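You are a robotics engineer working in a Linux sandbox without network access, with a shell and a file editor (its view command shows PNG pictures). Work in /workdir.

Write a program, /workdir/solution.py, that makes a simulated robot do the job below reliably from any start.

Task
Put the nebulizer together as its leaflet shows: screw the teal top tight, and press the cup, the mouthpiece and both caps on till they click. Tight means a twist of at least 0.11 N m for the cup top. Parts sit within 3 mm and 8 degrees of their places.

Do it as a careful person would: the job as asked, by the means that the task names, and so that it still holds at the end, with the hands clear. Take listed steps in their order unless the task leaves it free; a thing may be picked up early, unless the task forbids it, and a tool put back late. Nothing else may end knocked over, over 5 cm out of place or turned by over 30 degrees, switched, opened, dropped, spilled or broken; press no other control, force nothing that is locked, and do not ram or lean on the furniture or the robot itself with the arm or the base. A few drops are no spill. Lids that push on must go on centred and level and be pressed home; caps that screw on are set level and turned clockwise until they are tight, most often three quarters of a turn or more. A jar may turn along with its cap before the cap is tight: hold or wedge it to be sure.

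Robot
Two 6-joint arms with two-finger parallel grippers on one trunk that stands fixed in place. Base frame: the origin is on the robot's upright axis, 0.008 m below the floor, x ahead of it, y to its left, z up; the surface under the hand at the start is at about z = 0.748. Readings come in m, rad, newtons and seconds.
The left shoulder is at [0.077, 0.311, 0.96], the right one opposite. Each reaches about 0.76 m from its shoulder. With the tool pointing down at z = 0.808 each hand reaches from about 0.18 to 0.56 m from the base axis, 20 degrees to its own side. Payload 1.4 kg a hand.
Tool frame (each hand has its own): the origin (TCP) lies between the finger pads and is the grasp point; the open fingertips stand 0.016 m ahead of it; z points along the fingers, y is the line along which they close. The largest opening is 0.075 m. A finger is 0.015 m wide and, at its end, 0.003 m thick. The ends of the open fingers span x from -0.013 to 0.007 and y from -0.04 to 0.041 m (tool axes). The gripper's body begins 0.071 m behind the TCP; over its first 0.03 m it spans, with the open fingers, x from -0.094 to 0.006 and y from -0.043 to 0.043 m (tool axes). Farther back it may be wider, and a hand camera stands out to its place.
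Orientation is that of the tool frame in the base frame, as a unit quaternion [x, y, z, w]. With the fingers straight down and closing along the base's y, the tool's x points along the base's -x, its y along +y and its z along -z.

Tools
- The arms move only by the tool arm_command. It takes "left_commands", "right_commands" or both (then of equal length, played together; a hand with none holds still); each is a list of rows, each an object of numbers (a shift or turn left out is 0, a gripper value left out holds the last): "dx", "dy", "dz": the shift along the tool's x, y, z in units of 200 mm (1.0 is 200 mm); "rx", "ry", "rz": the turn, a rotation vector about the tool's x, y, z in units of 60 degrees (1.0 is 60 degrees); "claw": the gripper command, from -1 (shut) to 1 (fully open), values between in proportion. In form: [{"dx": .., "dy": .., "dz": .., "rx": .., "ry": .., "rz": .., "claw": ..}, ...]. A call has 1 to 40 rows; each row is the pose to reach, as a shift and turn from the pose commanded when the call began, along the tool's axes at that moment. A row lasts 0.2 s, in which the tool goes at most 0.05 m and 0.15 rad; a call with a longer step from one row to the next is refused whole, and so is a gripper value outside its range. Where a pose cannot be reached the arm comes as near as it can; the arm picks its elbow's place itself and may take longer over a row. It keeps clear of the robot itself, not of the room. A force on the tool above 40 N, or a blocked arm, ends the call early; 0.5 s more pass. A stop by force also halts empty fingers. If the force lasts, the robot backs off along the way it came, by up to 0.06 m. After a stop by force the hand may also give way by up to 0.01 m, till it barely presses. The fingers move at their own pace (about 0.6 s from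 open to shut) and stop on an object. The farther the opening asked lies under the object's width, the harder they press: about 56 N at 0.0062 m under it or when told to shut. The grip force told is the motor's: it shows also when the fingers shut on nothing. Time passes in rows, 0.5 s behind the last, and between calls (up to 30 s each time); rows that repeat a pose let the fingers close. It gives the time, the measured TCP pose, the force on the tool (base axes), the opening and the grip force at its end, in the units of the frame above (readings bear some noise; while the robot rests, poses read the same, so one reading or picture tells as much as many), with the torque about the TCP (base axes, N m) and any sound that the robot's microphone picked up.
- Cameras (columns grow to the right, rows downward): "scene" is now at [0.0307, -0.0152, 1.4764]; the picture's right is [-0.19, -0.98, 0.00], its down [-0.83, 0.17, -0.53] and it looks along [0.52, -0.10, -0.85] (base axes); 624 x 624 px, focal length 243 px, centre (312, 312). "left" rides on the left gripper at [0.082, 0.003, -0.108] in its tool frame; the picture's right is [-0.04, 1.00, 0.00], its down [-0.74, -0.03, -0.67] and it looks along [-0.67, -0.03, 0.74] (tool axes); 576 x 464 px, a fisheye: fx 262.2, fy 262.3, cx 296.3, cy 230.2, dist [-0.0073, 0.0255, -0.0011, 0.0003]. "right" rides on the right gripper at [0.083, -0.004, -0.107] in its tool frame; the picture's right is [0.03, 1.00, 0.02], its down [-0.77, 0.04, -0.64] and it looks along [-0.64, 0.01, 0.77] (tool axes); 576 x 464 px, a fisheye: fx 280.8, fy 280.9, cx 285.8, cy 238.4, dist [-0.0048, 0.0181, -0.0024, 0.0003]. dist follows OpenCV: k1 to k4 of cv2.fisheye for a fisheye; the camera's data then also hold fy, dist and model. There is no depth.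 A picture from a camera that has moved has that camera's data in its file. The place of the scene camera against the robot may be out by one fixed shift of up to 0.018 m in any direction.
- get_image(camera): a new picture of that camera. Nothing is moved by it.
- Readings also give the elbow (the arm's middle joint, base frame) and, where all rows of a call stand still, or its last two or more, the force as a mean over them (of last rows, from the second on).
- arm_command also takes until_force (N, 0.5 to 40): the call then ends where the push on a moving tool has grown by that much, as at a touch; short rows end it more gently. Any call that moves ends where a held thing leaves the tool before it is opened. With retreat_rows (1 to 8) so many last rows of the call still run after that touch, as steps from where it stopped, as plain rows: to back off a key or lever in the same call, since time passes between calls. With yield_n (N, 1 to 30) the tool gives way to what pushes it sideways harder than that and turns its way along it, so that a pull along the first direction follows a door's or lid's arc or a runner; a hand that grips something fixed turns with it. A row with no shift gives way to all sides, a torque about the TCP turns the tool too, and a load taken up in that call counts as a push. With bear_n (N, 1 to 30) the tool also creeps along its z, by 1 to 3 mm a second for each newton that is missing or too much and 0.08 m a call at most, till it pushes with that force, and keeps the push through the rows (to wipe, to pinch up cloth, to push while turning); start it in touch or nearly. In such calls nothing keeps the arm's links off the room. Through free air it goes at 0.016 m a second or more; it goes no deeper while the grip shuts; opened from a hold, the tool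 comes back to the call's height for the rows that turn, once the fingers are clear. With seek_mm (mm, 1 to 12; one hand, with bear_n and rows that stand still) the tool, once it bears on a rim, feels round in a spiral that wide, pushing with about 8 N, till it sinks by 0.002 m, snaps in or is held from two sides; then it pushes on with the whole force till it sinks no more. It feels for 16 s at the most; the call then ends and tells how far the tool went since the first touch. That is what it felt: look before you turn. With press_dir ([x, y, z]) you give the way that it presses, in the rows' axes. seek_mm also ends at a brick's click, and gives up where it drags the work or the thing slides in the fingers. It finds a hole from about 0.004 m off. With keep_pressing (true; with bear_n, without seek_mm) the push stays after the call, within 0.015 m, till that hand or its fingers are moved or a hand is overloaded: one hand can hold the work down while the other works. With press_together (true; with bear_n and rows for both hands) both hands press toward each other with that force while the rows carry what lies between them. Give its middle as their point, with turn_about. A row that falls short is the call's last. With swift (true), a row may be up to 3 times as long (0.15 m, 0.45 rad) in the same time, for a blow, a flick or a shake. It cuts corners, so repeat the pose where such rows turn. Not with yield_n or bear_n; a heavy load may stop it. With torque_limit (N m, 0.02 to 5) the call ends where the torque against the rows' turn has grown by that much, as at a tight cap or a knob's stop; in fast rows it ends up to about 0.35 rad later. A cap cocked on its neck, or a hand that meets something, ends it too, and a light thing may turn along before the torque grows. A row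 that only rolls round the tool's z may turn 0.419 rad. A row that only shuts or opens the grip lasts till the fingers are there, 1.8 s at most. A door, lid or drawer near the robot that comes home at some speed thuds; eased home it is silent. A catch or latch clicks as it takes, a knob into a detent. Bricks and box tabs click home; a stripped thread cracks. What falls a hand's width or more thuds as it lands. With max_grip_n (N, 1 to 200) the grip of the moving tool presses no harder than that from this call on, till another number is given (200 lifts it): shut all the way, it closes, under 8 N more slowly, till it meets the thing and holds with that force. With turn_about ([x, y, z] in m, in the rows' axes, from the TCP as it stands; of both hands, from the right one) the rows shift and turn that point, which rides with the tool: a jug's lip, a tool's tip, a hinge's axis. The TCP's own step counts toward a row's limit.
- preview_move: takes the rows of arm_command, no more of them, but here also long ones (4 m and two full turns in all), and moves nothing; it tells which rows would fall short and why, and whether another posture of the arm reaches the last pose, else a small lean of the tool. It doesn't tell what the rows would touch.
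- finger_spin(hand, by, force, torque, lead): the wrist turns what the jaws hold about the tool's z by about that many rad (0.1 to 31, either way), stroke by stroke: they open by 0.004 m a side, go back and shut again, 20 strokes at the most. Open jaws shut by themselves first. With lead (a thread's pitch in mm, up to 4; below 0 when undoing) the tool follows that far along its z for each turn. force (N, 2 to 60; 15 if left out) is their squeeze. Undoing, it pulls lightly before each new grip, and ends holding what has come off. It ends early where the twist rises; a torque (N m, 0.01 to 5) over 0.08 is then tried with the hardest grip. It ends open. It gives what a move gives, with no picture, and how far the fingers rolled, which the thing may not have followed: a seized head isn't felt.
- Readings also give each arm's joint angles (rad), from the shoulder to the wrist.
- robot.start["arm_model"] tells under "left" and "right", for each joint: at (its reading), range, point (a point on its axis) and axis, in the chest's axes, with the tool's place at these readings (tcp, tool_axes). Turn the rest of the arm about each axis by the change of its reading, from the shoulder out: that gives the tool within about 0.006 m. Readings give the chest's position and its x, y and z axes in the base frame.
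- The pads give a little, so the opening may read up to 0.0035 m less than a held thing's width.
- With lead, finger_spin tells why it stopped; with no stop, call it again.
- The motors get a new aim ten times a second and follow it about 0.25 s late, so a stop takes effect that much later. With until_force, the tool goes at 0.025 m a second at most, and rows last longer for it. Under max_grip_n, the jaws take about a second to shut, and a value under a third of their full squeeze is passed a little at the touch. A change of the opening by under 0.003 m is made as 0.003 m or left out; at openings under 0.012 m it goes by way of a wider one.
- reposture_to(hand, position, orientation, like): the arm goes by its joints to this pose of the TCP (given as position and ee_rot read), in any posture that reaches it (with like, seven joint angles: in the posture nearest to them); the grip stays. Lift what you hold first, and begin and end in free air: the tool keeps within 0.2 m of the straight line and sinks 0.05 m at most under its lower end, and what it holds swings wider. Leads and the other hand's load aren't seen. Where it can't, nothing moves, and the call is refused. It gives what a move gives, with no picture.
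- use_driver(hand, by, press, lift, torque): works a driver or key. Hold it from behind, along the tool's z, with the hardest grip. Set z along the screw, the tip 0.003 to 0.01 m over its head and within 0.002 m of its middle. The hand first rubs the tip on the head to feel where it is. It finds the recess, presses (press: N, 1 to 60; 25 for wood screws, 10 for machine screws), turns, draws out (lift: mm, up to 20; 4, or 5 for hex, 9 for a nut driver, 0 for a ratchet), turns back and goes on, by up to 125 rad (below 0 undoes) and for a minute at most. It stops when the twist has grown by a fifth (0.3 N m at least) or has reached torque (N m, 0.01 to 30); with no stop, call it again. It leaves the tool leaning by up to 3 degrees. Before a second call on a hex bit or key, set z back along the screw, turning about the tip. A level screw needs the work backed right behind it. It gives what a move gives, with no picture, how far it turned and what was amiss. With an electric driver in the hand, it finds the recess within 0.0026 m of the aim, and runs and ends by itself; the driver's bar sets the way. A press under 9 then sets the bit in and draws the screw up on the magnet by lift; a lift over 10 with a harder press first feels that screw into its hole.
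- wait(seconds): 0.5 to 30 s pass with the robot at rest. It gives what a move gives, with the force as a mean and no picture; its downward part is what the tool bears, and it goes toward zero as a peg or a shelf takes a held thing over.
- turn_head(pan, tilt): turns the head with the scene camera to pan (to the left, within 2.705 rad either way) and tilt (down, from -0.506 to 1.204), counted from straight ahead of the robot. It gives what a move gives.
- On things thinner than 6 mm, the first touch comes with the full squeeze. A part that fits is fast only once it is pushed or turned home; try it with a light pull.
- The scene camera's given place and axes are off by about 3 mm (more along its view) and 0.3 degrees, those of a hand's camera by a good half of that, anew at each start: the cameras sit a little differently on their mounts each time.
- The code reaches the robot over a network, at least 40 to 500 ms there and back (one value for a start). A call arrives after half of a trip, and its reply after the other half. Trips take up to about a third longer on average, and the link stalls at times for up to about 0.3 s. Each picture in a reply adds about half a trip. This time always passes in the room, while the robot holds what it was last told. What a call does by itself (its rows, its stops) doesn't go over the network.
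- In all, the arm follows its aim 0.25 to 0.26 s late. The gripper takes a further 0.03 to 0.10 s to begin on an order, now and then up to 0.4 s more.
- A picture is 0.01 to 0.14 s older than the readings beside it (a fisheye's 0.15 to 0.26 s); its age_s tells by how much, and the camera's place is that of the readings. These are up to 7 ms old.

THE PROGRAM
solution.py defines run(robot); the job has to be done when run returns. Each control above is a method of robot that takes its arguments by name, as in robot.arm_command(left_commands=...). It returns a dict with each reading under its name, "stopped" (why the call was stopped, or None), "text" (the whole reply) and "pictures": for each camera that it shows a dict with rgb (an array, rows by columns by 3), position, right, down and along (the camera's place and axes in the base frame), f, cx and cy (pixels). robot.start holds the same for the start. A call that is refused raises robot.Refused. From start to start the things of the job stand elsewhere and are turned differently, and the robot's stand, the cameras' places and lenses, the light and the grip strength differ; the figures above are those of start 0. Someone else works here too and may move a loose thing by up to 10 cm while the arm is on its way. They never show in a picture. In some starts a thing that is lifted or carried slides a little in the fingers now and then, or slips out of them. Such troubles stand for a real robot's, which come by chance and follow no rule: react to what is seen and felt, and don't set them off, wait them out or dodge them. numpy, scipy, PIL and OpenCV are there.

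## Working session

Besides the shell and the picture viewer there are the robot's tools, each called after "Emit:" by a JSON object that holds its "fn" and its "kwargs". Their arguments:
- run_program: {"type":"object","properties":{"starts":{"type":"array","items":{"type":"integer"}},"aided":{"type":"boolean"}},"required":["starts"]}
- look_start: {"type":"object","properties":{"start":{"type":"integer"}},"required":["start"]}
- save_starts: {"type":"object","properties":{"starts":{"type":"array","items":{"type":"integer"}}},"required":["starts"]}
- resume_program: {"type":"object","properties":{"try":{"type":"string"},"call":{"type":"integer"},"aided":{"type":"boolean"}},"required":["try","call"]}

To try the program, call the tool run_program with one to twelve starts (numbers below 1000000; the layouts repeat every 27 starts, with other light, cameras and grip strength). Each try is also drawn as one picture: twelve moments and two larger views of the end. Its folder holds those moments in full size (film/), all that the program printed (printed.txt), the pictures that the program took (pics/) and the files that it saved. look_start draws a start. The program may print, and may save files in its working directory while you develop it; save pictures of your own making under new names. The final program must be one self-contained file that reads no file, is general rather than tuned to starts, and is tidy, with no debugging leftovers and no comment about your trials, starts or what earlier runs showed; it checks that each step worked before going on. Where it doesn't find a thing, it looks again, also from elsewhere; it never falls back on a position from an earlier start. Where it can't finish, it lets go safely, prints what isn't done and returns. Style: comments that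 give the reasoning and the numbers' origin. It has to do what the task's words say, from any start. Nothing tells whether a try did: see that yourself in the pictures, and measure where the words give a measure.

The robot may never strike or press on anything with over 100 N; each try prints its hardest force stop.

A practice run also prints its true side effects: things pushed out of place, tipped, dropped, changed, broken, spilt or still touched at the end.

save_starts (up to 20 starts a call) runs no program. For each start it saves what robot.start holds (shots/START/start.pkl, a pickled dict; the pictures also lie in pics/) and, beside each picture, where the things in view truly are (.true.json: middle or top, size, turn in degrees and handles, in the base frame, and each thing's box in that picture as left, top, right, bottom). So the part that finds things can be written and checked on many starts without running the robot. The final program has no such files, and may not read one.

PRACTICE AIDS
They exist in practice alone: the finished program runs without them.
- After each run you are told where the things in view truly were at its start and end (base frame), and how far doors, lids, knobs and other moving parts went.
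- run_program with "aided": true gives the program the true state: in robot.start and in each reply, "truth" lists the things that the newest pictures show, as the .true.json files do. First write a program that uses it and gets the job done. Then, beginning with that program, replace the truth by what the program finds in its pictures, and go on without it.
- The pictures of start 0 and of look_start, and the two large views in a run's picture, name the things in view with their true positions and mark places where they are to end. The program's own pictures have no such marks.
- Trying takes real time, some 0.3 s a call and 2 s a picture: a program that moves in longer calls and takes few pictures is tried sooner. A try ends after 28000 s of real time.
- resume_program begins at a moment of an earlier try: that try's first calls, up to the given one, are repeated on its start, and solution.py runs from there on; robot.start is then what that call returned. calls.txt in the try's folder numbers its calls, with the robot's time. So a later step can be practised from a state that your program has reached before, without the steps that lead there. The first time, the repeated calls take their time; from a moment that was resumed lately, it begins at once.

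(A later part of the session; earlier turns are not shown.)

```bash
cd /workdir; cat src/z_run.py; cat src/g_survey.py
```

```text
# ---------------------------------------------------------------------- the job

ATTEMPTS = 9        # for each step
AWKWARD = 9.5       # a hold's cost from which it may pay to lay the part down in between


class Job(Fitter):
    """The leaflet's steps, each checked, and taken up again after trouble."""

    def __init__(self, robot):
        super().__init__(robot)
        self.fast = set()           # the parts that have clicked or are screwed tight
        self.done = set()
        self.last_seen = dict.fromkeys(KINDS, np.array([0.45, 0.0]))    # at first, the middle of the reach
        self.tried = Counter()

    def resync(self, arm):
        """After a stop, the commanded pose is known only roughly. That will have to do if this is refused."""
        if not arm.in_step:
            with suppress(self.robot.Refused):
                arm.reposture(arm.read)

    def in_place(self, part):
        """Whether a part sits a little inside of the task's 3 mm and 8 degrees,
        but for the way that it has to be pressed or screwed down."""
        aside, above, turn = self.offset(part, part.pose)
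        return aside < 2.5 * MM and -0.012 < above < (KINDS[part.name].bind + 2.5) * MM and turn < 7 * DEG

    def find(self, name):
        """Make sure where a part is; it may turn out to be in its place."""
        if self.doubtful(name):
            self.locate(name, self.things[name].middle[:2] if name in self.things else self.last_seen[name])
            part = self.things[name]
            if self.in_place(part):
                self.mount(part, part.pose)
            else:
                self.fast.discard(name)
        return self.things[name]

    def fetch(self, part):
        """Take a part so that it can go home, and return the arm; or else lay it down handier."""
        hold = self.plan_home(part.name, part.pose)
        dbg('==', part.name, hold and (hold.arm.side, round(hold.pitch / DEG), round(float(hold.pinch[2, 3] * 1e3)), round(float(hold.cost), 1)))
        if hold is None or (hold.cost > AWKWARD and not self.tried["detour"]):
            self.tried["detour"] += 1
            cost, first, between = self.plan_detour(part.name)
            dbg('detour', cost)
            if cost < (hold.cost if hold else np.inf):
                self.pick(first, part)
                return self.set_down(first.arm, [between] + self.lay_bys(part.name, first.arm, shaky=True))
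        if hold is None:
            raise Missing(f"the {part.name} cannot be taken as it seems to lie")
        self.pick(hold, part)
        return hold.arm

    def bring(self, arm):
        """Put the held part in its place. True if the same hold will do to finish the step."""
        part, roughly = arm.held, arm.hold.roughly
        spin = self.best_spin(arm, self.home(part.name, roughly))
        attempt = self.tried["insert"] % 4
        self.tried["insert"] += 1
        if spin is None or attempt == 3:
            self.set_down(arm, self.lay_bys(part.name, arm, shaky=True))
            return False
        self.insert(arm, spin, attempt)
        if roughly and not self.clicked:
            self.let_go(arm)
            self.measure(arm, part, watched=True)
            if KINDS[part.name].spout:
                part.fix()
                part.evidence = SURE
            return False
        return True

    def make_fast(self, arm, part):
        if part.name == "cup top":
            return self.screw(arm, part)
        self.tried["press"] += 1
        self.press(arm, part)
        if not self.clicked:
            # The next attempt grips it anew; every second one also lifts it off.
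            if self.tried["press"] % 2 == 0:
                part.fix()
            raise Trouble(f"the {part.name} has not clicked")

    def advance(self, name):
        """One attempt at a step, from whatever state the last one left."""
        arm = next((arm for arm in self.arms if arm.held), None)
        part = arm.held if arm else self.find(name)
        watched = not self.mounted(name)
        if watched:
            arm = arm or self.fetch(part)
            if not (arm and self.bring(arm)):
                return
        if name not in self.fast and (KINDS[name].bind or name == "cup top"):
            if not arm:
                hold = self.plan(name, part.pose, self.home(name))
                if hold is None:
                    raise Missing(f"the {name} cannot be reached")
                arm = hold.arm
                self.take_hold(hold, part, KINDS[name].squeeze)
            self.make_fast(arm, part)
            self.fast.add(name)
        if arm:
            self.let_go(arm)
            self.resync(arm)
            seen = self.measure(arm, part, watched and name != "cup top") > GONE
            if not (seen and (name in self.fast or self.in_place(part))):
                raise Missing(f"the {name} has not stayed in its place")
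        self.done.add(name)

    def get_clear(self):
        """Let go of what is not carried, draw the hands away and bring them into step."""
        for arm in self.arms:
            part, arm.held = arm.held, None
            if part:
                self.last_seen[part.name] = arm.pose[:2, 3]
                with suppress(Stopped):
                    arm.grip(KINDS[part.name].squeeze)
                arm.held = part if arm.opening > 0.4 * arm.hold.width else None
            if arm.hold and not arm.held:
                self.let_go(arm)
            elif not self.is_clear(arm):
                self.withdraw(arm)
            self.resync(arm)

    def step(self, name):
        """Work at a step until it is done or the attempts are used up."""
        self.tried.clear()
        self.grasps_tried.clear()
        self.listen()
        troubled = False
        for _ in range(ATTEMPTS):
            try:
                if troubled:
                    self.get_clear()
                    self.park_both()
                    self.loosen(0.005)
                    self.find_compressor(min(self.arms, key=lambda arm: (bool(arm.held), norm((arm.base - self.compressor.pose)[:2, 3]))), 1)
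                    troubled = False
                self.advance(name)
            except (Trouble, self.robot.Refused) as why:
                print(f"{name}: {why}")
                dbg('TROUBLE', _tb.extract_tb(why.__traceback__)[-2].name)
                troubled = True
                if isinstance(why, Missing) and name in self.things:
                    self.things[name].fix()
                    self.things[name].evidence = 0.0
            if name in self.done:
                return
        raise Trouble(f"the {name} could not be fitted")

    def inspect(self):
        """A last look at the whole: a part that should show and does not is to do again."""
        views = self.overview(self.arms[1], self.compressor.pose[:2, 3], 0.15, (-25, 15))
        fitted = [thing for thing in self.all_but() if self.mounted(thing.name)]
        self.align(views, [])
        for part in fitted[1:]:
            shown = np.mean([Outline(view, part, fitted).share for view in views])
            dbg('inspect', part.name, shown, self.evidence(part, views), tru(part.name, self))
            if shown > 0.4 and self.evidence(self.fitted(part.name, part.pose, views, AT_REST), views) < GONE / 2:
                self.last_seen[part.name] = self.things.pop(part.name).middle[:2]
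                self.done.discard(part.name)

    def assemble(self):
        self.survey()
        for _ in range(3):
            for name in KINDS:
                if name not in self.done:
                    self.step(name)
            self.inspect()
            if len(self.done) == len(KINDS):
                return

    def stand_back(self):
        self.get_clear()
        for arm in self.arms:
            if arm.held:
                self.set_down(arm, self.lay_bys(arm.held.name, arm, shaky=True))
        self.park_both()


def run(robot):
    job = Job(robot)
    for stage in (job.assemble, job.stand_back):
        try:
            stage()
        except (Trouble, robot.Refused) as why:
            print(f"Stopped: {why}")
    left = [name for name in KINDS if name not in job.done]
    print("Not done: " + ", ".join(left) if left else "The nebulizer is assembled.")


# ------------------------------------------------------------ finding the parts

# Evidence: parts score 0.2 to 0.6, look-alikes up to 0.22, bare places under 0.1.
GONE, FOUND, SURE = 0.12, 0.19, 0.26
SPAN = 0.18         # how far around the middle of its views a search goes
SPINS = [rz(turn * DEG) for turn in range(0, 360, 15)]


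class Surveyor(Mover):
    """Finds the trays and the loose parts."""

    def mounted(self, name):
        return name in self.things and self.things[name].link.hangs_on(self.compressor.link)

    def home(self, name, roughly=False):
        """Where a part belongs, on what takes it as last measured; roughly, before it is pressed."""
        kind = KINDS[name]
        pose = self.compressor.pose @ shift(*np.r_[kind.socket, kind.seat + roughly * kind.bind] * self.scale * MM)
        if kind.onto:
            under = self.things[kind.onto]
            pose[:2, 3] = carry(under.pose, UP * under.solid.high[2])[:2]
        return pose

    def loose_near(self, centre):
        return [thing for thing in self.all_but(*STANDS)
                if not self.mounted(thing.name) and norm(thing.middle[:2] - centre) < SPAN]

    def find_stands(self, tray, views):
        """Which ring and peg the tray has, and which way round it lies. Grey on grey,
        they show faintly. So it also counts that their parts stand where they
        would be, and that the tray would face the same way as the compressor."""
        def score(thing):
            edges = sum(line.share * line.salience() for line in outlines(views, [thing], self.all_but())) / len(views)
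            taken = sum(norm((inv(thing.pose) @ self.things[part].pose)[:2, 3] / self.scale / MM - stand[:2]) < 8
                        for part, stand in STANDS[thing.name].items() if part in self.things)
            return edges + 0.15 * taken + 0.05 * thing.pose[:3, 0] @ self.compressor.pose[:3, 0]

        stands = max((Thing(name, self.solids[name], Link(tray.pose @ rz(turn))) for name in STANDS for turn in (0, np.pi)
                      if name not in self.things), key=score)
        self.things[stands.name] = stands

    def guesses(self, name, views, centre, level):
        """Rough poses of a part near the centre, standing or lying at about this level (mm)."""
        solid, floor = self.solids[name], TABLE + level * self.scale * MM
        if level == PLATE:
            for sunk, spin in itertools.product((0, 4, 8), SPINS if KINDS[name].spout else SPINS[:1]):
                yield shift(z=-sunk * MM) @ self.home(name, roughly=True) @ spin
        for tilts in ((0,), KINDS[name].rests):
            for pose in search(solid, KINDS[name].colour, self.rests(name, tilts, floor), views, centre, SPAN,
                               2.5 * MM, self.all_but(name, *STANDS), keep=8):
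                yield shift(z=self.floor_at(carry(pose, solid.middle)) - floor) @ pose

    def assessed(self, name, pose, views, centre, closely):
        """A part fitted from this pose, with its evidence. That counts less at
        the edge of the views, and nothing where the part would be inside another."""
        part = self.fitted(name, pose, views, resting_give(name))
        if closely:
            part = self.followed(name, part.pose, views, np.minimum(resting_give(name), 2.6), 8)
        if all(part.solid.gap(carry(inv(part.pose) @ other.pose, other.solid.skin), 0) > -4.5 * MM
               for other in self.all_but(name, *TRAYS, *STANDS)):
            part.evidence = self.evidence(part, views) - 0.8 * max(0, norm(part.middle[:2] - centre) - 0.12)
        return part

    def take_stock(self, names, views, centre, levels=(FLOOR,)):
        """Look for these parts, and keep what beats an earlier find. The clearest
        goes first: it helps to align the views for the pale ones."""
        found = [self.assessed(name, pose, views, centre, False) for name in names for level in levels
                 for pose in self.guesses(name, views, centre, level)]
        while True:
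            found = [part for name in names for part in
                     sorted((part for part in found if part.name == name), key=lambda part: -part.evidence)[:5]]
            found = [self.assessed(part.name, part.pose, views, centre, True) for part in found if part.evidence > GONE / 2]
            best = max(found, key=lambda part: part.evidence, default=None)
            if best is None or best.evidence < FOUND:
                return
            found = [part for part in found if part.name != best.name]
            dbg('find', best.name, best.evidence, best.middle * 1e3, round(best.pose[2, 2], 1))
            if best.name not in self.things or best.evidence > self.things[best.name].evidence:
                self.things[best.name] = best
                self.align(views, self.loose_near(centre))

    def doubtful(self, name):
        return name not in self.things or not (self.mounted(name) or self.things[name].evidence >= SURE)

    def survey_side(self, arm):
        """Find the tray on this arm's side of the compressor anew, and the parts on and about it."""
        name = arm.side + " tray"
        centre = self.compressor.pose[:2, 3] + [-0.04, -0.24 * arm.mirror]
        if name in self.things:
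            centre = self.things[name].pose[:2, 3]
            self.things = {key: thing for key, thing in self.things.items()
                           if self.mounted(key) or norm(thing.middle[:2] - centre) > SPAN}
        views = self.overview(arm, centre, 0.12, (0,))
        tray = self.find_tray(name, views, centre)
        centre = tray.pose[:2, 3] if tray else centre
        views += self.overview(arm, centre, 0.08, (-40, 0, 40))
        tray = self.find_tray(name, views, centre) or tray
        if tray:
            self.align(views, [tray])
        self.take_stock([part for part in KINDS if not self.mounted(part)], views, centre)
        if tray:
            self.find_stands(tray, views)

    def locate(self, name, last):
        """Look for a part near where it was last known, and then all over the table."""
        self.things.pop(name, None)
        for arm in self.arms:
            tray = self.things.get(arm.side + " tray")
            if tray is None or norm(tray.middle[:2] - last) < 0.13:
                self.survey_side(arm)
        first = self.things[name].middle[:2] if name in self.things else last
        patches = sorted(itertools.product((0.36, 0.55), (-0.42, -0.21, 0, 0.21, 0.42)), key=lambda patch: norm(patch - last))
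        for k, centre in enumerate(np.array([first] + patches)):
            if not self.doubtful(name) or (k == 1 and name in self.things and norm(self.things[name].middle[:2] - first) < 0.03):
                break
            views = self.overview(self.arms[int(centre[1] < 0)], centre, 0.09, (-40, 0, 40))
            self.align(views, [thing for thing in self.loose_near(centre) if thing.name != name])
            self.take_stock([name], views, centre, (FLOOR, PLATE))
        if name not in self.things:
            raise Trouble(f"the {name} is not to be found")

    def find_compressor(self, arm, postures):
        """Measure the compressor with a hand; the head tells where to look if need be."""
        if any(each.calibrated for each in self.arms) and self.calibrate(arm, postures):
            return
        for pan in (0.0, 0.3, -0.3):
            self.park_both()
            self.robot.turn_head(pan=pan, tilt=0.9)
            if self.spot_compressor() and self.calibrate(arm, postures):
                return
        raise Trouble("the compressor is not to be found")

    def survey(self):
        for arm in self.arms:
            arm.reposture(self.parking(arm))
            self.check_mount(arm)
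        for arm in self.arms:
            self.park(self.other(arm))
            self.find_compressor(arm, 4)
            self.survey_side(arm)
```

```bash
cd /workdir; cat src/a_base.py src/b_shapes.py
```

```text
"""Assemble the nebulizer.

The arms are soft and read their own pose some millimetres and degrees wrong,
so everything is measured by fitting the outlines of known solids to edges in
the pictures. The compressor serves as the target that calibrates both arms.
One hand carries a part, the other watches from the side while it is lined up.

Lengths are in metres unless a table says mm; poses are 4 x 4 matrices.
"""
import itertools
from collections import Counter
from contextlib import suppress
from dataclasses import dataclass, replace

import cv2
import numpy as np
from numpy.linalg import inv, norm
from scipy.spatial import ConvexHull
from scipy.spatial.distance import cdist
from scipy.spatial.transform import Rotation

MM = 0.001
DEG = np.pi / 180
UP = np.array([0.0, 0.0, 1.0])


class Trouble(Exception):
    """A step did not work out; the text says why."""


class Missing(Trouble):
    """A part is not where it was thought to be."""


class Stopped(Trouble):
    """The robot cut a move short."""


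# ------------------------------------------------------------------ geometry

def unit(v):
    return v / (norm(v, axis=-1, keepdims=True) + 1e-15)


def frame(axes, origin=(0, 0, 0)):
    pose = np.eye(4)
    pose[:3, :3], pose[:3, 3] = axes, origin
    return pose


def shift(x=0.0, y=0.0, z=0.0):
    return np.array([[1, 0, 0, x], [0, 1, 0, y], [0, 0, 1, z], [0, 0, 0, 1.0]])


def rx(angle):
    c, s = np.cos(angle), np.sin(angle)
    return np.array([[1, 0, 0, 0], [0, c, -s, 0], [0, s, c, 0], [0, 0, 0, 1]])


def ry(angle):
    c, s = np.cos(angle), np.sin(angle)
    return np.array([[c, 0, s, 0], [0, 1, 0, 0], [-s, 0, c, 0], [0, 0, 0, 1]])


def rz(angle):
    c, s = np.cos(angle), np.sin(angle)
    return np.array([[c, -s, 0, 0], [s, c, 0, 0], [0, 0, 1, 0], [0, 0, 0, 1]])


def motion(six):
    """The pose for a shift and a rotation vector."""
    return frame(cv2.Rodrigues(np.array(six[3:], float))[0], six[:3])


def twist(pose):
    """The shift and rotation vector of a pose."""
    return np.r_[pose[:3, 3], Rotation.from_matrix(pose[:3, :3]).as_rotvec()]


def carry(pose, points):
    return points @ pose[:3, :3].T + pose[:3, 3]


def blend(start, end, share):
    """The pose that share of the straight way from start to end."""
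    return start @ motion(share * twist(inv(start) @ end))


def about(point, turn):
    """A turn, made about a point instead of the origin."""
    return shift(*point) @ turn @ shift(*-point)


def attitude(heading, pitch):
    """Tool pointing down, then raised by pitch toward the heading."""
    return rz(heading) @ ry(np.pi - pitch)


def bearing(v):
    return np.arctan2(v[1], v[0])


def wrap(angle):
    return (angle + np.pi) % (2 * np.pi) - np.pi


def angle_between(a, b):
    return np.arccos(np.clip(unit(a) @ unit(b), -1, 1))


def thinned(points, spacing):
    return points[np.unique((points / spacing).round(), axis=0, return_index=True)[1]]


class Link:
    """A pose on a parent link. A fit may move it; give holds the standard
    deviations (mm, then degrees) of that move along and about its own axes."""

    def __init__(self, local, parent=None, give=(0,) * 6):
        self.prior, self.parent = local, parent
        self.give = np.array(give) * np.repeat([MM, DEG], 3)
        self.moved = np.zeros(6)

    @property
    def local(self):
        return self.prior @ motion(self.moved * self.give) if self.moved.any() else self.prior

    @property
    def pose(self):
        return self.local if self.parent is None else self.parent.pose @ self.local

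    def settle(self):
        self.prior, self.moved = self.local, np.zeros(6)

    def hangs_on(self, link):
        return self is link or (self.parent is not None and self.parent.hangs_on(link))


# -------------------------------------------------------------------- solids

class Hulls:
    """A body made of convex pieces, for sight lines and clearances."""

    def __init__(self, clouds):
        planes = [np.unique(ConvexHull(c).equations.round(6), axis=0) for c in clouds]
        most = max(map(len, planes))
        self.planes = np.array([np.resize(p, (most, 4)) for p in planes], np.float32).transpose(1, 0, 2)
        self.corners = np.vstack(clouds)
        self.low, self.high = self.corners.min(0), self.corners.max(0)
        self.middle = (self.low + self.high) / 2
        self.radius = norm(self.corners - self.middle, axis=1).max()

    def sides(self, points):
        """How far the points lie outside of each plane: plane x piece x point."""
        return self.planes[..., :3] @ points.T.astype(np.float32) + self.planes[..., 3:]

    def gap(self, points, most):
        """The clearance to the nearest of the points, counted up to most."""
        near = points[((points > self.low - most) & (points < self.high + most)).all(1)]
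        return min(most, float(self.sides(near).max(0).min())) if len(near) else most

    def hides(self, points, eye, swell):
        """Which sight lines from the eye to the points cross the swollen body."""
        at_point, at_eye = self.sides(points) - swell, self.sides(eye[None]) - swell
        fall = at_point - at_eye
        crossing = at_point / np.where(fall == 0, -1e-9, fall)
        enter = np.where(fall > 0, crossing, 0).max(0)
        leave = np.where(fall > 0, 1, crossing).min(0)
        return (np.maximum(enter, 0) < np.minimum(leave, 1)).any(0)


class Solid(Hulls):
    """A body of lofts: rings of points that run from its foot over its top."""

    SPACING = 3 * MM

    def __init__(self, *lofts, creases_above=-1.0):
        edges, clouds, skin = [], [], []
        for rings in lofts:
            ahead = np.roll(rings, -1, 1)
            normal = unit(np.cross(ahead[1:] - rings[:-1], rings[1:] - ahead[:-1]))
            rise = np.diff(rings, axis=0)
            for i in range(1, len(rise)):
                edges.append(np.stack([(rings[i] + ahead[i]) / 2, ahead[i] - rings[i],
                                       normal[i - 1], normal[i]], 1))
            for i, step in enumerate(rise):
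                count = int(norm(step, axis=1).max() / self.SPACING + 0.99)
                rows = [rings[i] + step * (k + 0.5) / count for k in range(count)]
                skin += rows + [rings[i + 1]]
                height = -step.mean(0) @ normal[0].mean(0)
                if height > 0.1 * MM:
                    clouds.append(np.vstack(rings[i:i + 2]))
                    edges += [np.stack([row, step / count, np.roll(normal[i], 1, 0), normal[i]], 1)
                              for row in rows]
        super().__init__(clouds)
        edges = np.vstack(edges)
        bend = (edges[:, 2] * edges[:, 3]).sum(1)
        self.points, self.along, self.face_a, self.face_b = edges[bend < 0.9999].transpose(1, 0, 2)
        self.sharp = (bend[bend < 0.9999] < np.cos(50 * DEG)) & (self.points[:, 2] > creases_above)
        self.skin = thinned(np.vstack(skin), self.SPACING)

    def outline(self, eye):
        """The edge samples seen from the eye, and which of them are rims
        against a background and not just creases."""
        to_eye = eye - self.points
        front_a, front_b = (to_eye * self.face_a).sum(1) > 0, (to_eye * self.face_b).sum(1) > 0
        rim = front_a != front_b
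        seen = np.flatnonzero(rim | (self.sharp & front_a))
        seen = seen[~self.hides(self.points[seen], eye, -0.05 * MM)]
        return seen, rim[seen]


def turned(profile, x=0.0, y=0.0):
    """The loft of a (radius, height) profile about an upright axis."""
    angles = np.arange(32) * np.pi / 16
    return np.array([np.c_[x + r * np.cos(angles), y + r * np.sin(angles), np.full(32, z)]
                     for r, z in [(0, profile[0][1])] + list(profile)])


def slab(half_x, half_y, corner, profile):
    """The loft of a rounded rectangle with an (inset, height) profile."""
    centres, outward = [], []
    signs = np.array([(1, 1), (-1, 1), (-1, -1), (1, -1), (1, 1)])
    for k in range(4):
        angles = (k + np.r_[np.linspace(0, 1, 6), np.ones(14)]) * np.pi / 2
        outward.append(np.c_[np.cos(angles), np.sin(angles)])
        centres.append(np.r_[[signs[k]] * 5, np.linspace(signs[k], signs[k + 1], 16)[:-1]])
    centres, outward = np.vstack(centres) * [half_x - corner, half_y - corner], np.vstack(outward)
    rings = [np.c_[centres + outward * (corner - inset), np.full(len(centres), z)] for inset, z in profile]
    return np.array([rings[0] * UP] + rings + [rings[-1] * UP])


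def spout(sections):
    """The loft along -y of ellipses (distance, height, half width, half thickness).
    Each is the polygon of the same 32 tangents, so that all faces are flat."""
    angles, half = np.arange(32) * np.pi / 16, np.pi / 32
    rings = []
    for y, z, a, b in [sections[0][:2] + (0, 0)] + list(sections) + [sections[-1][:2] + (0, 0)]:
        before, after = (np.hypot(a * np.sin(angles + k), b * np.cos(angles + k)) for k in (-half, half))
        corners = ((after + before) / np.cos(half) + 1j * (after - before) / np.sin(half)) / 2 * np.exp(1j * angles)
        rings.append(np.c_[-corners.imag, np.full(32, -y), z + corners.real])
    return np.array(rings)


def box(xs, ys, zs):
    return np.array(list(itertools.product(xs, ys, zs)), float)


# ---------------------------------------------------------------- the things
# Shapes are in mm, measured by fitting outlines to pictures. A set of parts is
# some percent larger or smaller as a whole; that scale is measured on the spot.

@dataclass(frozen=True)
class Kind:
    """What is known beforehand about a part. Heights count from its foot."""
    profile: tuple      # (radius, height) from the foot over the top
    height: float
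    grips: tuple        # (radius, lowest, highest) of the walls it may be held by
    rests: tuple        # tilts in degrees, other than upright, at which it can lie
    colour: tuple       # log red/green, blue/green and brightness against a tray's floor
    socket: tuple       # where its axis belongs on the compressor
    seat: float         # the height of its foot over the table when it is pushed home
    entry: float        # how far above that it first meets what takes it
    onto: str = None    # the part that it goes onto, if not the compressor
    bind: float = 0.0   # how far above it a push fit has to be pressed from; 0 for other parts
    squeeze: int = 200  # the grip's limit in N; 200 is the full grip of about 54 N
    spout: tuple = ()
    tab: bool = False   # whether a flat tab, which may face any way, stands above the profile


FILTER_SOCKET, VIAL_SOCKET, CUP_SOCKET = (-56.1, 26.4), (-56.1, -27.7), (48.1, 8.3)
PLATE = 61.2        # height of the compressor's blue plate
FLOOR = 4.0         # height of a tray's floor

# In the leaflet's order. Its view from above has the spout toward the
# compressor's front, which is -y of both.
KINDS = {
    "air filter": Kind(
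        profile=((9.7, 0.6), (9.7, 25.3), (0, 25.3)), height=26,
        grips=((10, 1, 25),), rests=(90,), colour=(0.03, -0.05, 0),
        socket=FILTER_SOCKET, seat=61, entry=13.5, squeeze=15),
    "filter cap": Kind(
        profile=((17.05, 0.4), (17.05, 31.3), (0, 31.3)), height=32,
        grips=((17, 1, 31),), rests=(90,), colour=(0.02, -0.01, -0.45),
        socket=FILTER_SOCKET, seat=61, entry=26, onto="air filter", bind=3),
    "saline vial": Kind(
        profile=((6.7, 0.4), (6.7, 34.2), (2.9, 39.3), (0, 39.3)), height=50,
        grips=((7, 1, 34),), rests=(90,), colour=(0.3, 0.04, -0.3),
        socket=VIAL_SOCKET, seat=61, entry=13.5, squeeze=15, tab=True),
    "medicine cup": Kind(
        profile=((7.8, 0.3), (7.8, 15.9), (16.1, 15.9), (20, 21.8), (19.85, 55.8), (16.85, 55.8), (16.85, 22)),
        height=56, grips=((20, 22, 55), (8, 1, 15.5)), rests=(90,), colour=(0.03, -0.01, 0.05),
        socket=CUP_SOCKET, seat=65, entry=16, bind=4),
    "mist baffle": Kind(
        profile=((7.7, 0.4), (7.7, 23.3), (14.1, 23.3), (14.1, 23.8), (5.8, 26.2), (5.8, 45.5), (0, 45.5)),
        height=46, grips=((6, 27, 45.5),), rests=(75, 111), colour=(-0.55, 0.45, -0.6),
        socket=CUP_SOCKET, seat=87, entry=16, onto="medicine cup", squeeze=25),
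    "cup top": Kind(
        profile=((24.1, 0.2), (24.1, 12), (13.9, 27), (10.3, 27), (10.3, 41.6), (7.2, 41.6), (7.2, 30)),
        height=42, grips=((10.5, 28, 41.5), (24, 1, 12)), rests=(115, 180), colour=(-0.85, 0.03, -0.7),
        socket=CUP_SOCKET, seat=118, entry=3, onto="medicine cup"),
    "mouthpiece": Kind(
        profile=((14.05, 0.3), (14.05, 42.2), (10.4, 42.2), (10.4, 49.8), (7.5, 49.8), (7.5, 42)), height=50,
        grips=((14, 1, 42), (10.5, 42.5, 49.5)), rests=(90, -90), colour=(0.04, -0.04, -0.05),
        socket=CUP_SOCKET, seat=138.5, entry=14, onto="cup top", bind=9,
        spout=((8, 26.1, 8.8, 8.5), (56.2, 37.7, 13.55, 4.2))),
    "valve cap": Kind(
        profile=((14.4, 0.6), (14.4, 15.3), (0, 15.3)), height=16,
        grips=((14.5, 1, 15),), rests=(90,), colour=(-0.58, -0.48, -0.55),
        socket=CUP_SOCKET, seat=180, entry=8.5, onto="mouthpiece", bind=2),
}

TRAYS = ("left tray", "right tray")
# A tray's ring (x, y, outer radius, inner radius, top) and peg (x, y, radius, top),
# under the names of the parts that they are for.
STANDS = {"small stands": {"saline vial": (-42, 36, 10.1, 7.3, 13), "mist baffle": (42, 36, 3.6, 18)},
          "large stands": {"medicine cup": (-42, -34.4, 14.8, 9.3, 21), "mouthpiece": (42, 36.4, 10.1, 19)}}


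def part_solid(kind, scale):
    lofts = [turned(kind.profile)] + ([spout(kind.spout)] if kind.spout else [])
    solid = Solid(*(loft * scale * MM for loft in lofts))
    if kind.tab:
        # It counts as an obstacle only.
        tab = turned([(6, kind.height - 5), (6, kind.height)]).reshape(-1, 3)[::3]
        solid.skin = np.vstack([solid.skin, tab * scale * MM])
    return solid


def resting_give(name):
    """How far a fit may move a thing that rests on the table or on a tray."""
    if name in TRAYS:
        return np.array([3, 3, 1, 0.2, 0.2, 3])
    # A tab that faces the camera looks like more of the body, and would draw the fit upward.
    return np.array([3, 3, 0 if KINDS[name].tab else 1, 2, 2, 5])


def squashed_filter(scale, pinch, share):
    """Gripped, the foam is an oval all along: as narrow as the fingers, and a little bulged."""
    oval = pinch[:3, :3] @ np.diag([1.3 - 0.3 * share, share, 1])
    return Solid(turned(KINDS["air filter"].profile) @ oval.T * scale * MM)


def tube(x, y, outer, inner, foot, top):
    return turned([(outer, foot), (outer, top), (inner, top), (inner, top - 2)], x, y)


def tray_solid(scale):
    """The rim. The floor has no edges to show: it counts as an obstacle only."""
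    solid = Solid(slab(85, 74.6, 12, [(0, 0), (0, 7.5), (2, 7.5)])[:-1] * scale * MM)
    solid.skin = np.vstack([solid.skin, box(range(-80, 81, 5), range(-70, 71, 5), [FLOOR]) * scale * MM])
    return solid


def stands_solid(name, scale):
    (*ring, ring_top), (x, y, radius, top) = STANDS[name].values()
    lofts = tube(*ring, FLOOR, ring_top), turned([(radius, FLOOR), (radius, top), (0, top)], x, y)
    return Solid(*(loft * scale * MM for loft in lofts))


def compressor_solid(scale):
    body = [(6.2, 7), (1.8, 8.8), (0, 13.2), (0, 46.3), (1.4, 51.6), (5.2, 55.4), (10.5, 56.8)]
    lofts = (slab(95, 65, 12, body), slab(83.6, 53.4, 13.1, [(0, 56.8), (0, PLATE)]),
             tube(*FILTER_SOCKET, 13.1, 10, PLATE, 74.6), tube(*VIAL_SOCKET, 11, 7.7, PLATE, 75),
             tube(*CUP_SOCKET, 16, 8.6, PLATE, 81))
    return Solid(*(loft * scale * MM for loft in lofts), creases_above=(PLATE + 1) * scale * MM)


# --------------------------------------------------------------- the gripper
# Tool axes, mm. A finger's sections: z, front x, back x, thickness.

FINGER = ((-50, 7, -74, 22.5), (-13, 7, -27, 7), (15.3, 6, -5.7, 2.6))
WIDEST = 0.075


def finger_loft(sign):
    rings = [np.array([(front, 0, z), (front, sign * thick, z), (back, sign * thick, z), (back, 0, z)])[::sign]
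             for z, front, back, thick in FINGER]
    return np.array([[rings[0].mean(0)] * 4] + rings + [[rings[-1].mean(0)] * 4]) * MM


def finger_pieces(openings):
    """The room that the fingers take at these openings and between them."""
    pieces = []
    for sign in (1, -1):
        rings = finger_loft(sign)
        heel = np.array([(x, sign * y, z) for x, thick, z in ((-27, 7, -13), (-94, 16, -36), (-94, 25, -62), (7, 25, -62), (7, 22, -50))
                         for y in (0, thick)]) * MM
        pieces += [np.vstack([piece + [0, sign * opening / 2, 0] for opening in openings])
                   for piece in (np.vstack(rings[2:4]), np.vstack([rings[2], heel]))]
    return pieces


def body_pieces():
    """The rail block and the motor behind it."""
    return [box((-96, 7), (-46, 46), (-80, -58)) * MM, np.vstack(turned([(36, -210), (36, -75)], x=-44)[1:, ::4]) * MM]


def camera_pieces(mount):
    """The camera, a 22 mm cube behind its lens, and its stalk."""
    camera = carry(mount, box((-14, 14), (-14, 14), (-28, 3)) * MM)
    return [camera, np.vstack([camera.mean(0) + box(*[(-6 * MM, 6 * MM)] * 3), box((-10,), (-6, 6), (-128, -110)) * MM])]
```

```bash
cd /workdir; cat src/e_bench.py src/h_plans.py
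```

```text
# -------------------------------------------------------- what is on the table

TABLE = 0.748
STEADY = (1.5, 1.5, 1.5, 0.2, 0.2, 0.2)      # what calibration leaves of a tool's error
PLATE_BLUE = (-0.4, 0.25, -0.2)


class Bench:
    """The arms' calibration and the places of all things, kept up by pictures.

    A Kalman filter holds both arms' errors, then the compressor's x, y and turn,
    and the scale of the set. Its frame is fixed to the work: the table is at
    TABLE and the compressor starts where the head sees it. How high and where
    the robot really stands against them is measured as an error of its arms."""

    def __init__(self, robot):
        self.robot = robot
        self.arms = [Arm(robot, "left"), Arm(robot, "right")]
        self.state = np.r_[np.zeros(2 * len(Arm.ERRORS) + 3), 1]
        self.spread = np.diag(np.r_[Arm.ERRORS, Arm.ERRORS, 0, 0, 0, 0.05] ** 2)
        about_work = shift(0.55) @ rz(2 * DEG) @ shift(-0.55)
        for doubt in (shift(x=0.012), shift(y=0.012), shift(z=0.01), about_work):
            both = np.r_[np.ravel([np.r_[np.zeros(18), twist(inv(arm.base) @ doubt @ arm.base), np.zeros(6)]
                                   for arm in self.arms]), np.zeros(4)]
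            self.spread += np.outer(both, both)
        self.scale, self.solids, self.things = 0.0, {}, {}
        self.compressor = self.things["compressor"] = Thing("compressor", None, Link(np.eye(4)))
        self.adopt()

    def other(self, arm):
        return self.arms[arm is self.arms[0]]

    @property
    def clicked(self):
        """Whether a click has been heard since the last call of listen."""
        return any(arm.clicked for arm in self.arms)

    def listen(self):
        for arm in self.arms:
            arm.clicked = False

    def all_but(self, *names):
        return [thing for thing in self.things.values() if thing.name not in names]

    def adopt(self):
        """Hand the filter's state on to the arms and the things."""
        for arm, errors in zip(self.arms, self.state[:-4].reshape(2, -1)):
            arm.correct_by(errors)
        self.compressor.link.prior = shift(*self.state[-4:-2], TABLE) @ rz(self.state[-2])
        if abs(self.state[-1] - self.scale) > 0.001:
            self.scale = self.state[-1]
            self.solids = {"compressor": compressor_solid(self.scale)}
            self.solids.update(dict.fromkeys(TRAYS, tray_solid(self.scale)))
            self.solids.update({name: stands_solid(name, self.scale) for name in STANDS})
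            self.solids.update({name: part_solid(kind, self.scale) for name, kind in KINDS.items()})
            for thing in self.all_but() + [arm.held for arm in self.arms if arm.held]:
                thing.solid = self.solids[thing.name]

    def loosen(self, metres):
        """Allow for the compressor having slid by about that much."""
        for k, sigma in ((-4, metres), (-3, metres), (-2, metres / 0.1)):
            self.spread[k, k] += sigma ** 2

    def picture(self, arm):
        """A new view of a hand's camera, placed by the calibration."""
        view = View(self.robot.get_image(camera=arm.side)["pictures"][arm.side])
        view.arm, view.read, view.grey = arm, arm.read, arm.grey
        view.tool = Link(arm.pose, give=STEADY)
        view.link = Link(arm.mount, view.tool)
        other = self.other(arm)
        view.blockers = [(Thing(arm.side, arm.shape(arm.opening, camera=False), view.tool), 1.0 * MM),
                         (Thing(other.side, other.shape(other.opening), Link(other.pose)), 2.0 * MM)]
        return view

    def check_mount(self, arm):
        """The camera sits some millimetres off its told place: measure it on the fingers."""
        view = self.picture(arm)
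        fingers = [Thing(sign, Solid(finger_loft(sign), creases_above=1), Link(shift(y=sign * arm.opening / 2), view.tool))
                   for sign in (1, -1)]
        view.link = Link(arm.mount, view.tool, (1.5, 1.5, 2.5, 0.15, 0.15, 0.15))
        view.blockers = [(Thing("rail", Hulls([box((-96, 8), (-70, 70), (-80, -46)) * MM]), view.tool), 0)]
        snap(view.link, [view], fingers, fingers, 20)
        refine([view.link], [view], fingers, fingers)
        if min(line.support() for line in outlines([view], fingers, fingers)) > 0.5:
            arm.mount = view.link.local

    def mismatch(self, view, state, seen):
        """The tool by the filter's state against the tool as seen on the compressor."""
        seen = frame(seen[:3, :3], seen[:3, 3] * state[-1])
        tool = shift(*state[-4:-2], TABLE) @ rz(state[-2]) @ seen @ inv(view.arm.mount)
        return twist(inv(tool) @ view.arm.true(view.read, state[:-4].reshape(2, -1)[self.arms.index(view.arm)]))

    def linearise(self, view, state, seen):
        miss = self.mismatch(view, state, seen)
        return miss, np.array([self.mismatch(view, state + 1e-6 * step, seen) - miss
                               for step in np.eye(len(state))]).T / 1e-6

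    def camera_on_compressor(self, view):
        seen = inv(self.compressor.pose) @ view.link.pose
        return frame(seen[:3, :3], seen[:3, 3] / self.scale)

    def fit_on_compressor(self, view, start, give):
        """Shift the view until the compressor fits; returns the support and the tool's pose."""
        tool, target, others = view.tool, [self.compressor], self.all_but()
        steady, tool.prior, tool.give = tool.give, start, give
        snap(tool, [view], target, others, 14)
        tool.settle()
        tool.give = 6 * steady
        information = refine([tool], [view], target, others, (5, 4, 3, 2, 1.5)) / np.outer(tool.give, tool.give)
        tool.settle()
        tool.give = steady
        return Outline(view, self.compressor, others).support(), tool.pose, information

    def compressor_fits(self, view, expected):
        """Fits of the compressor: first where it is expected, then farther afield."""
        yield self.fit_on_compressor(view, expected, 2 * view.tool.give)
        here = self.compressor.pose
        rests = [shift(z=TABLE) @ rz(self.state[-2] + turn * DEG) for turn in range(-40, 41, 4)]
        # Before calibration, scale, table and arm together can make it look 15 % off in size.
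        for farther in (0,) if view.arm.calibrated else (0, 0.07, -0.07, 0.14, -0.14):
            view.tool.prior = start = shift(*farther * (expected @ view.arm.mount - here)[:3, 3]) @ expected
            for pose in search(self.compressor.solid, None, rests, [view], here[:2, 3], 0.14, 4 * MM, (), keep=4):
                yield self.fit_on_compressor(view, here @ inv(pose) @ start, 4 * view.tool.give)

    def register(self, view):
        """Calibrate on the compressor in this view. True if that worked, False
        if it is not to be found, None if too little of it can show."""
        tool, share = view.tool, Outline(view, self.compressor, self.all_but()).share
        # A part of the outline will do to follow it, but not to find it.
        if share < (0.3 if view.arm.calibrated else 0.75):
            return None
        fits = []
        for fit in self.compressor_fits(view, tool.pose):
            fits.append(fit)
            if fit[0] > 0.62 or share < 0.6:
                break
        support, tool.prior, information = max(fits, key=lambda fit: fit[0])
        if support > 0.55:
            noise = inv(information + np.eye(6)) + np.diag(tool.give ** 2)
            seen, state = self.camera_on_compressor(view), self.state
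            for turn in range(3):
                miss, slope = self.linearise(view, state, seen)
                # Six standard deviations off: somebody has moved the compressor.
                if turn == 0 and miss @ inv(slope @ self.spread @ slope.T + noise) @ miss > 60:
                    self.loosen(0.05)
                gain = self.spread @ slope.T @ inv(slope @ self.spread @ slope.T + noise)
                state = self.state + gain @ (slope @ (state - self.state) - miss)
            self.state, self.spread = state, self.spread - gain @ slope @ self.spread
            self.adopt()
            view.arm.calibrated = True
        tool.prior = view.arm.true(view.read)
        return support > 0.55

    def spot_compressor(self):
        """Find the compressor from the head, which is good to about 12 mm."""
        view = View(self.robot.get_image(camera="scene")["pictures"]["scene"])
        solid, best = self.solids["compressor"], (0.0, None)
        rests = [shift(z=TABLE) @ rz(turn * DEG) for turn in range(0, 360, 6)]
        for pose in search(solid, PLATE_BLUE, rests, [view], (0.52, 0), 0.4, 5 * MM, (), keep=8):
            thing = Thing("compressor", solid, Link(pose, give=(8, 8, 0, 0, 0, 3)))
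            # Moving the camera along its line of sight stands in for the unknown scale.
            sight = thing.middle - view.told[:3, 3]
            zoom = Link(shift(*view.told[:3, 3]) @ rz(bearing(sight)) @ ry(angle_between(sight, UP)), give=(0, 0, 50, 0, 0, 0))
            view.link = Link(inv(zoom.pose) @ view.told, zoom)
            refine([thing.link, zoom], [view], [thing], (), (4, 3, 2, 2))
            plate = at_height(grid((0, 0), 40, 10).reshape(-1, 2) * [1.8, 1], PLATE)
            sockets = np.array([FILTER_SOCKET + (72,), VIAL_SOCKET + (72,), CUP_SOCKET + (75,)])
            blue, ringed = (likeness(view.tints(view.project(carry(thing.pose, points * self.scale * MM))), PLATE_BLUE).mean()
                            for points in (plate, sockets))
            best = max(best, (Outline(view, thing).support() * min(1, 5 * blue) * (1 - 0.3 * ringed / (blue + 1e-6)), thing.pose),
                       key=lambda pair: pair[0])
        if best[0] > 0.3:
            self.state[-4:-1] = *best[1][:2, 3], bearing(best[1][:2, 0])
            self.loosen(0.015 * any(arm.calibrated for arm in self.arms))
            self.adopt()
        return best[0] > 0.3

    def floor_at(self, point):
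        """The height of what a part at this point would rest on."""
        tops = [(tray, (85, 75), FLOOR) for tray in TRAYS] + [("compressor", (88, 58), PLATE)]
        return TABLE + self.scale * MM * max(
            [top for name, half, top in tops if name in self.things
             and (abs(carry(inv(self.things[name].pose), point)[:2]) < np.array(half) * self.scale * MM).all()], default=0)

    def rests(self, name, tilts, floor):
        """The poses in which a part lies at these tilts, its middle over the origin."""
        solid, poses = self.solids[name], []
        for tilt in tilts:
            laid = ry(tilt * DEG)
            laid = shift(*-carry(laid, solid.middle)[:2], floor - carry(laid, solid.corners)[:, 2].min()) @ laid
            round_about = not KINDS[name].spout and tilt % 180 == 0
            poses += [rz(turn * DEG) @ laid for turn in range(0, 1 if round_about else 360, 10)]
        return poses

    def fitted(self, name, pose, views, give):
        """A thing moved from this pose onto the nearest edges."""
        thing = Thing(name, self.solids[name], Link(pose))
        refine([thing.hinge(give)], views, [thing], self.all_but(), (4, 3, 2, 1.5))
        thing.fix()
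        return thing

    def followed(self, name, pose, views, give, reach):
        """A thing moved from this pose onto the best edges within reach."""
        thing = Thing(name, self.solids[name], Link(pose))
        follow(thing.hinge(give), views, thing, self.all_but(), reach)
        thing.fix()
        return thing

    def evidence(self, thing, views):
        """The edges' support for a thing, lessened where its colour is wrong
        or little of it shows."""
        lines = outlines(views, [thing], self.all_but())
        if not lines:
            return 0.0
        shares = np.array([line.share for line in lines])
        if thing.name not in KINDS:
            return shares @ [line.support() for line in lines] / (shares.sum() + 0.1)
        support = shares @ [line.salience() for line in lines] / (shares.sum() + 0.1 * len(views))
        tints = np.vstack([line.view.tints((line.pixels - 3 * line.across)[line.rim]) for line in lines])
        return support * min(1, 0.3 + 1.5 * likeness(tints, KINDS[thing.name].colour).sum() / (len(tints) + 1))

    def find_tray(self, name, views, centre):
        """Find the tray near a point; its floor then serves as the camera's grey."""
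        rests = [shift(z=TABLE) @ rz(turn * DEG) for turn in range(0, 180, 4)]
        found = [self.followed(name, pose, views, (6, 6, 1, 0, 0, 3), 14)
                 for pose in search(self.solids[name], None, rests, views, centre, 0.18, 4 * MM, [self.compressor], keep=4)
                 if norm((pose - self.compressor.pose)[:2, 3]) > 0.12]
        tray = max(found, key=lambda thing: self.evidence(thing, views), default=None)
        if tray is None or self.evidence(tray, views) < 0.4:
            return None
        self.things[tray.name] = tray
        floor = carry(tray.pose, at_height(grid((0, 0), 0.06, 0.008).reshape(-1, 2), FLOOR * MM))
        for view in views:
            colours = sample(view.smooth, view.project(floor[view.shows(floor, self.all_but())]))
            if len(colours) > 30:
                view.grey = view.arm.grey = np.log(np.median(colours, 0) + 10)
        return tray

    def align(self, views, things):
        """Take out what calibration leaves, so that the views agree on these things."""
        pivots = [thing.hinge(resting_give(thing.name)) for thing in things]
        parts = [thing for thing in things if thing.name not in TRAYS]
        for view in views:
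            # A tray's rim is four close edges: too easy to snap to the wrong one.
            snap(view.tool, [view], parts + [self.compressor], self.all_but(), 8)
        refine(pivots + [view.tool for view in views], views, things + [self.compressor], self.all_but())
        for thing in things:
            thing.fix()


# ------------------------------------------------------------ choosing a grasp

SPREAD = 0.016      # the fingers pass a part this much wider than it is
RELEASE = 0.008     # and open this much wider to let go
# A part arrives this far over what takes it. That is higher than all else on
# the compressor, so it does no harm if the compressor has been moved meanwhile.
HOVER = 0.035


@dataclass
class Hold:
    """One way to hold a part."""
    arm: Arm
    pinch: np.ndarray   # on the part's axis between the pads, with y along their closing line
    pitch: float        # of the fingers against that axis
    ahead: float        # how far that axis lies ahead of the TCP
    spread: float       # how much wider than the part the fingers come
    width: float        # of the part there
    cost: float
    roughly: bool = False   # fit to set the part in its place, but not to make it fast

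    @property
    def grasp(self):
        """The tool in the part's axes. The part's axis runs through the middle
        of the pads and leaves them at the fingertips."""
        return self.pinch @ attitude(0, self.pitch) @ shift((1 + 4 * np.sin(self.pitch)) * MM, 0, -self.ahead)


class Planner(Surveyor):
    """Weighs all grasps of both hands by reach, room and hold."""

    def __init__(self, robot):
        super().__init__(robot)
        self.grasps_tried = []      # the tool's poses, in the step at hand

    def holds(self, arm, name, lying):
        """Each height and pitch at which the pads get a fair hold. A part that lies
        may have to be taken nearer to the fingertips, and one that is hemmed in
        with the fingers less far open. Both are less safe."""
        manners = [(7 * MM, SPREAD, 0), (7 * MM, 0.7 * SPREAD, 4)]
        if lying:
            manners += [(10 * MM, SPREAD, 0.75), (12 * MM, SPREAD, 2), (12 * MM, 0.7 * SPREAD, 6)]
        for radius, low, high in np.array(KINDS[name].grips) * self.scale * MM:
            wall = np.outer(np.arange(low, high, 0.5 * MM), UP)
            heights = np.arange(low + 3.5 * MM, high + 9 * MM, min(2.5 * MM, (high - low) / 9))
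            for (ahead, spread, risk), height, pitch in itertools.product(manners, heights, range(-175, 176, 7)):
                hold = Hold(arm, shift(z=height), pitch * DEG, ahead, spread, 2 * radius, 0.0)
                x, _, z = carry(inv(hold.grasp), wall).T / MM
                touching = 0.5 * np.sum((abs(z) < 15) & (x < 6) & (x > 0.75 * z - 17))
                if touching >= 4:
                    yield replace(hold, cost=10 / (touching - 2) + risk)

    def awkwardness(self, hold, pose, lift, wider, margin, cloud):
        """A cost that grows as things come within a margin of the hand, and as
        the joints near their ends at this pose or when lifted from it."""
        arm = hold.arm
        # The fingers have to point downward, and neither may be under the part.
        if pose[2, 2] > 0 or abs(pose[2, 1]) > 0.6:
            return np.inf
        ease = min(arm.ease(pose), arm.ease(shift(z=lift) @ pose))
        if ease < 0.1:
            return np.inf
        gap = self.clearance(arm.shape(hold.width, hold.width + wider), pose, cloud, most=8 * MM)
        if gap < 1 * MM:
            return np.inf
        return 0.25 / min(ease, 0.6) + (margin / gap) ** 2 + 0.3 * abs(arm.joints(pose)[5]) + 2 * (1 + pose[2, 2])

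    def putting(self, name, hold, grasp, target, cloud):
        """The cost of arriving at a target, for each spin."""
        lift = KINDS[name].entry * MM + HOVER
        return np.array([self.awkwardness(hold, target @ spin @ grasp, lift, RELEASE, 3 * MM, cloud) for spin in SPINS])

    def snagging(self, name, hold, grasp):
        """A cost for fingers that shut close to a wider piece of the part: they would turn it."""
        skin = self.solids[name].skin
        wider = skin[norm(skin[:, :2], axis=1) > hold.width / 2 + 0.7 * MM]
        gap = hold.arm.shape(hold.width).gap(carry(inv(grasp), wider), 6 * MM)
        return 3 * MM / gap if gap > 1 * MM else np.inf

    def staleness(self, tool):
        """A cost for a grasp like one that has not led to the end of this step before."""
        return sum(2 for tried in self.grasps_tried
                   if norm((tool - tried)[:3, 3]) < 0.02 and norm(twist(inv(tried) @ tool)[3:]) < 20 * DEG)

    def leeway(self, name, roughly):
        """The spins by which a part may arrive turned: any for a round part, and
        up to a quarter turn for the mouthpiece if it is to be taken anew there."""
        return range(24) if not KINDS[name].spout else range(-6, 7) if roughly else [0]

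    def plan(self, name, pose, target, roughly=False):
        """The best hold to take a part from a pose to a target, or None."""
        cloud, best = self.obstacles(name), None
        near = [cloud[norm(cloud - end[:3, 3], axis=1) < 0.22] for end in (pose, target)]
        lying = min(pose[2, 2], target[2, 2]) < 0.8
        for hold in itertools.chain(*(self.holds(arm, name, lying) for arm in self.arms)):
            grasp, least = hold.grasp, best.cost if best else np.inf
            if hold.cost > least:
                continue
            taking = np.array([self.awkwardness(hold, pose @ spin @ grasp, 0.06, hold.spread, 6 * MM, near[0]) for spin in SPINS])
            for k in np.flatnonzero(taking < np.inf):
                spun = SPINS[k] @ grasp
                taking[k] += hold.cost + self.snagging(name, hold, spun) + self.staleness(pose @ spun)
            if taking.min() < least:
                putting = self.putting(name, hold, grasp, target, near[1])
                costs = taking + np.min([np.roll(putting, k) for k in self.leeway(name, roughly)], 0)
                if costs.min() < least:
                    best = replace(hold, pinch=SPINS[costs.argmin()] @ hold.pinch, cost=costs.min(), roughly=roughly)
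        return best

    def best_spin(self, arm, target):
        """How the held part is best turned about its axis at a target, or None."""
        name, grasp = arm.held.name, inv(arm.held.pose)
        costs = self.putting(name, arm.hold, grasp, target, self.obstacles())
        # A wrist that leans over to the other arm's side takes that one's view.
        costs += [3 * max(0, -arm.mirror * (target @ spin @ grasp)[1, 2] - 0.2) for spin in SPINS]
        best = min(self.leeway(name, arm.hold.roughly), key=lambda k: costs[k])
        return SPINS[best] if costs[best] < np.inf else None

    def plan_home(self, name, pose):
        """A part that lies can only be held sidelong, which is no hold to press
        or screw with. It is set in its place first and then taken from above."""
        roughly = pose[2, 2] < 0.8
        return self.plan(name, pose, self.home(name, roughly), roughly)

    def lay_bys(self, name, arm, shaky=False):
        """Poses in which a part can rest on a bare place of the table near an arm.
        The tall parts stand shakily, so that is only a last resort for them."""
        cloud, kind = self.obstacles(name)[:, :2], KINDS[name]
        spot = max(itertools.product(np.arange(0.33, 0.5, 0.02), np.arange(-0.4, 0.4, 0.02)),
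                   key=lambda at: min(norm(cloud - at, axis=1).min(), 0.11) - 0.1 * abs(at[1] + 0.1 * arm.mirror))
        tilts = (0,) + kind.rests if kind.height < 50 else kind.rests + (0,) * shaky
        return [shift(*spot) @ rest for tilt in tilts if tilt != 180 for rest in self.rests(name, [tilt], TABLE)[::4]]

    def plan_detour(self, name):
        """(cost, hold, pose) to put a part down so that it can be taken home from there."""
        part, ways = self.things[name], []
        nearer = self.arms[int(part.middle[1] < 0)]
        for arm in (nearer, self.other(nearer)):
            for between in self.lay_bys(name, arm):
                first = self.plan(name, part.pose, between)
                second = first and self.plan_home(name, between)
                if second:
                    ways.append((max(first.cost, second.cost) + 0.3 * min(first.cost, second.cost), first, between))
            if ways:
                break
        return min(ways, key=lambda way: way[0], default=(np.inf, None, None))
```

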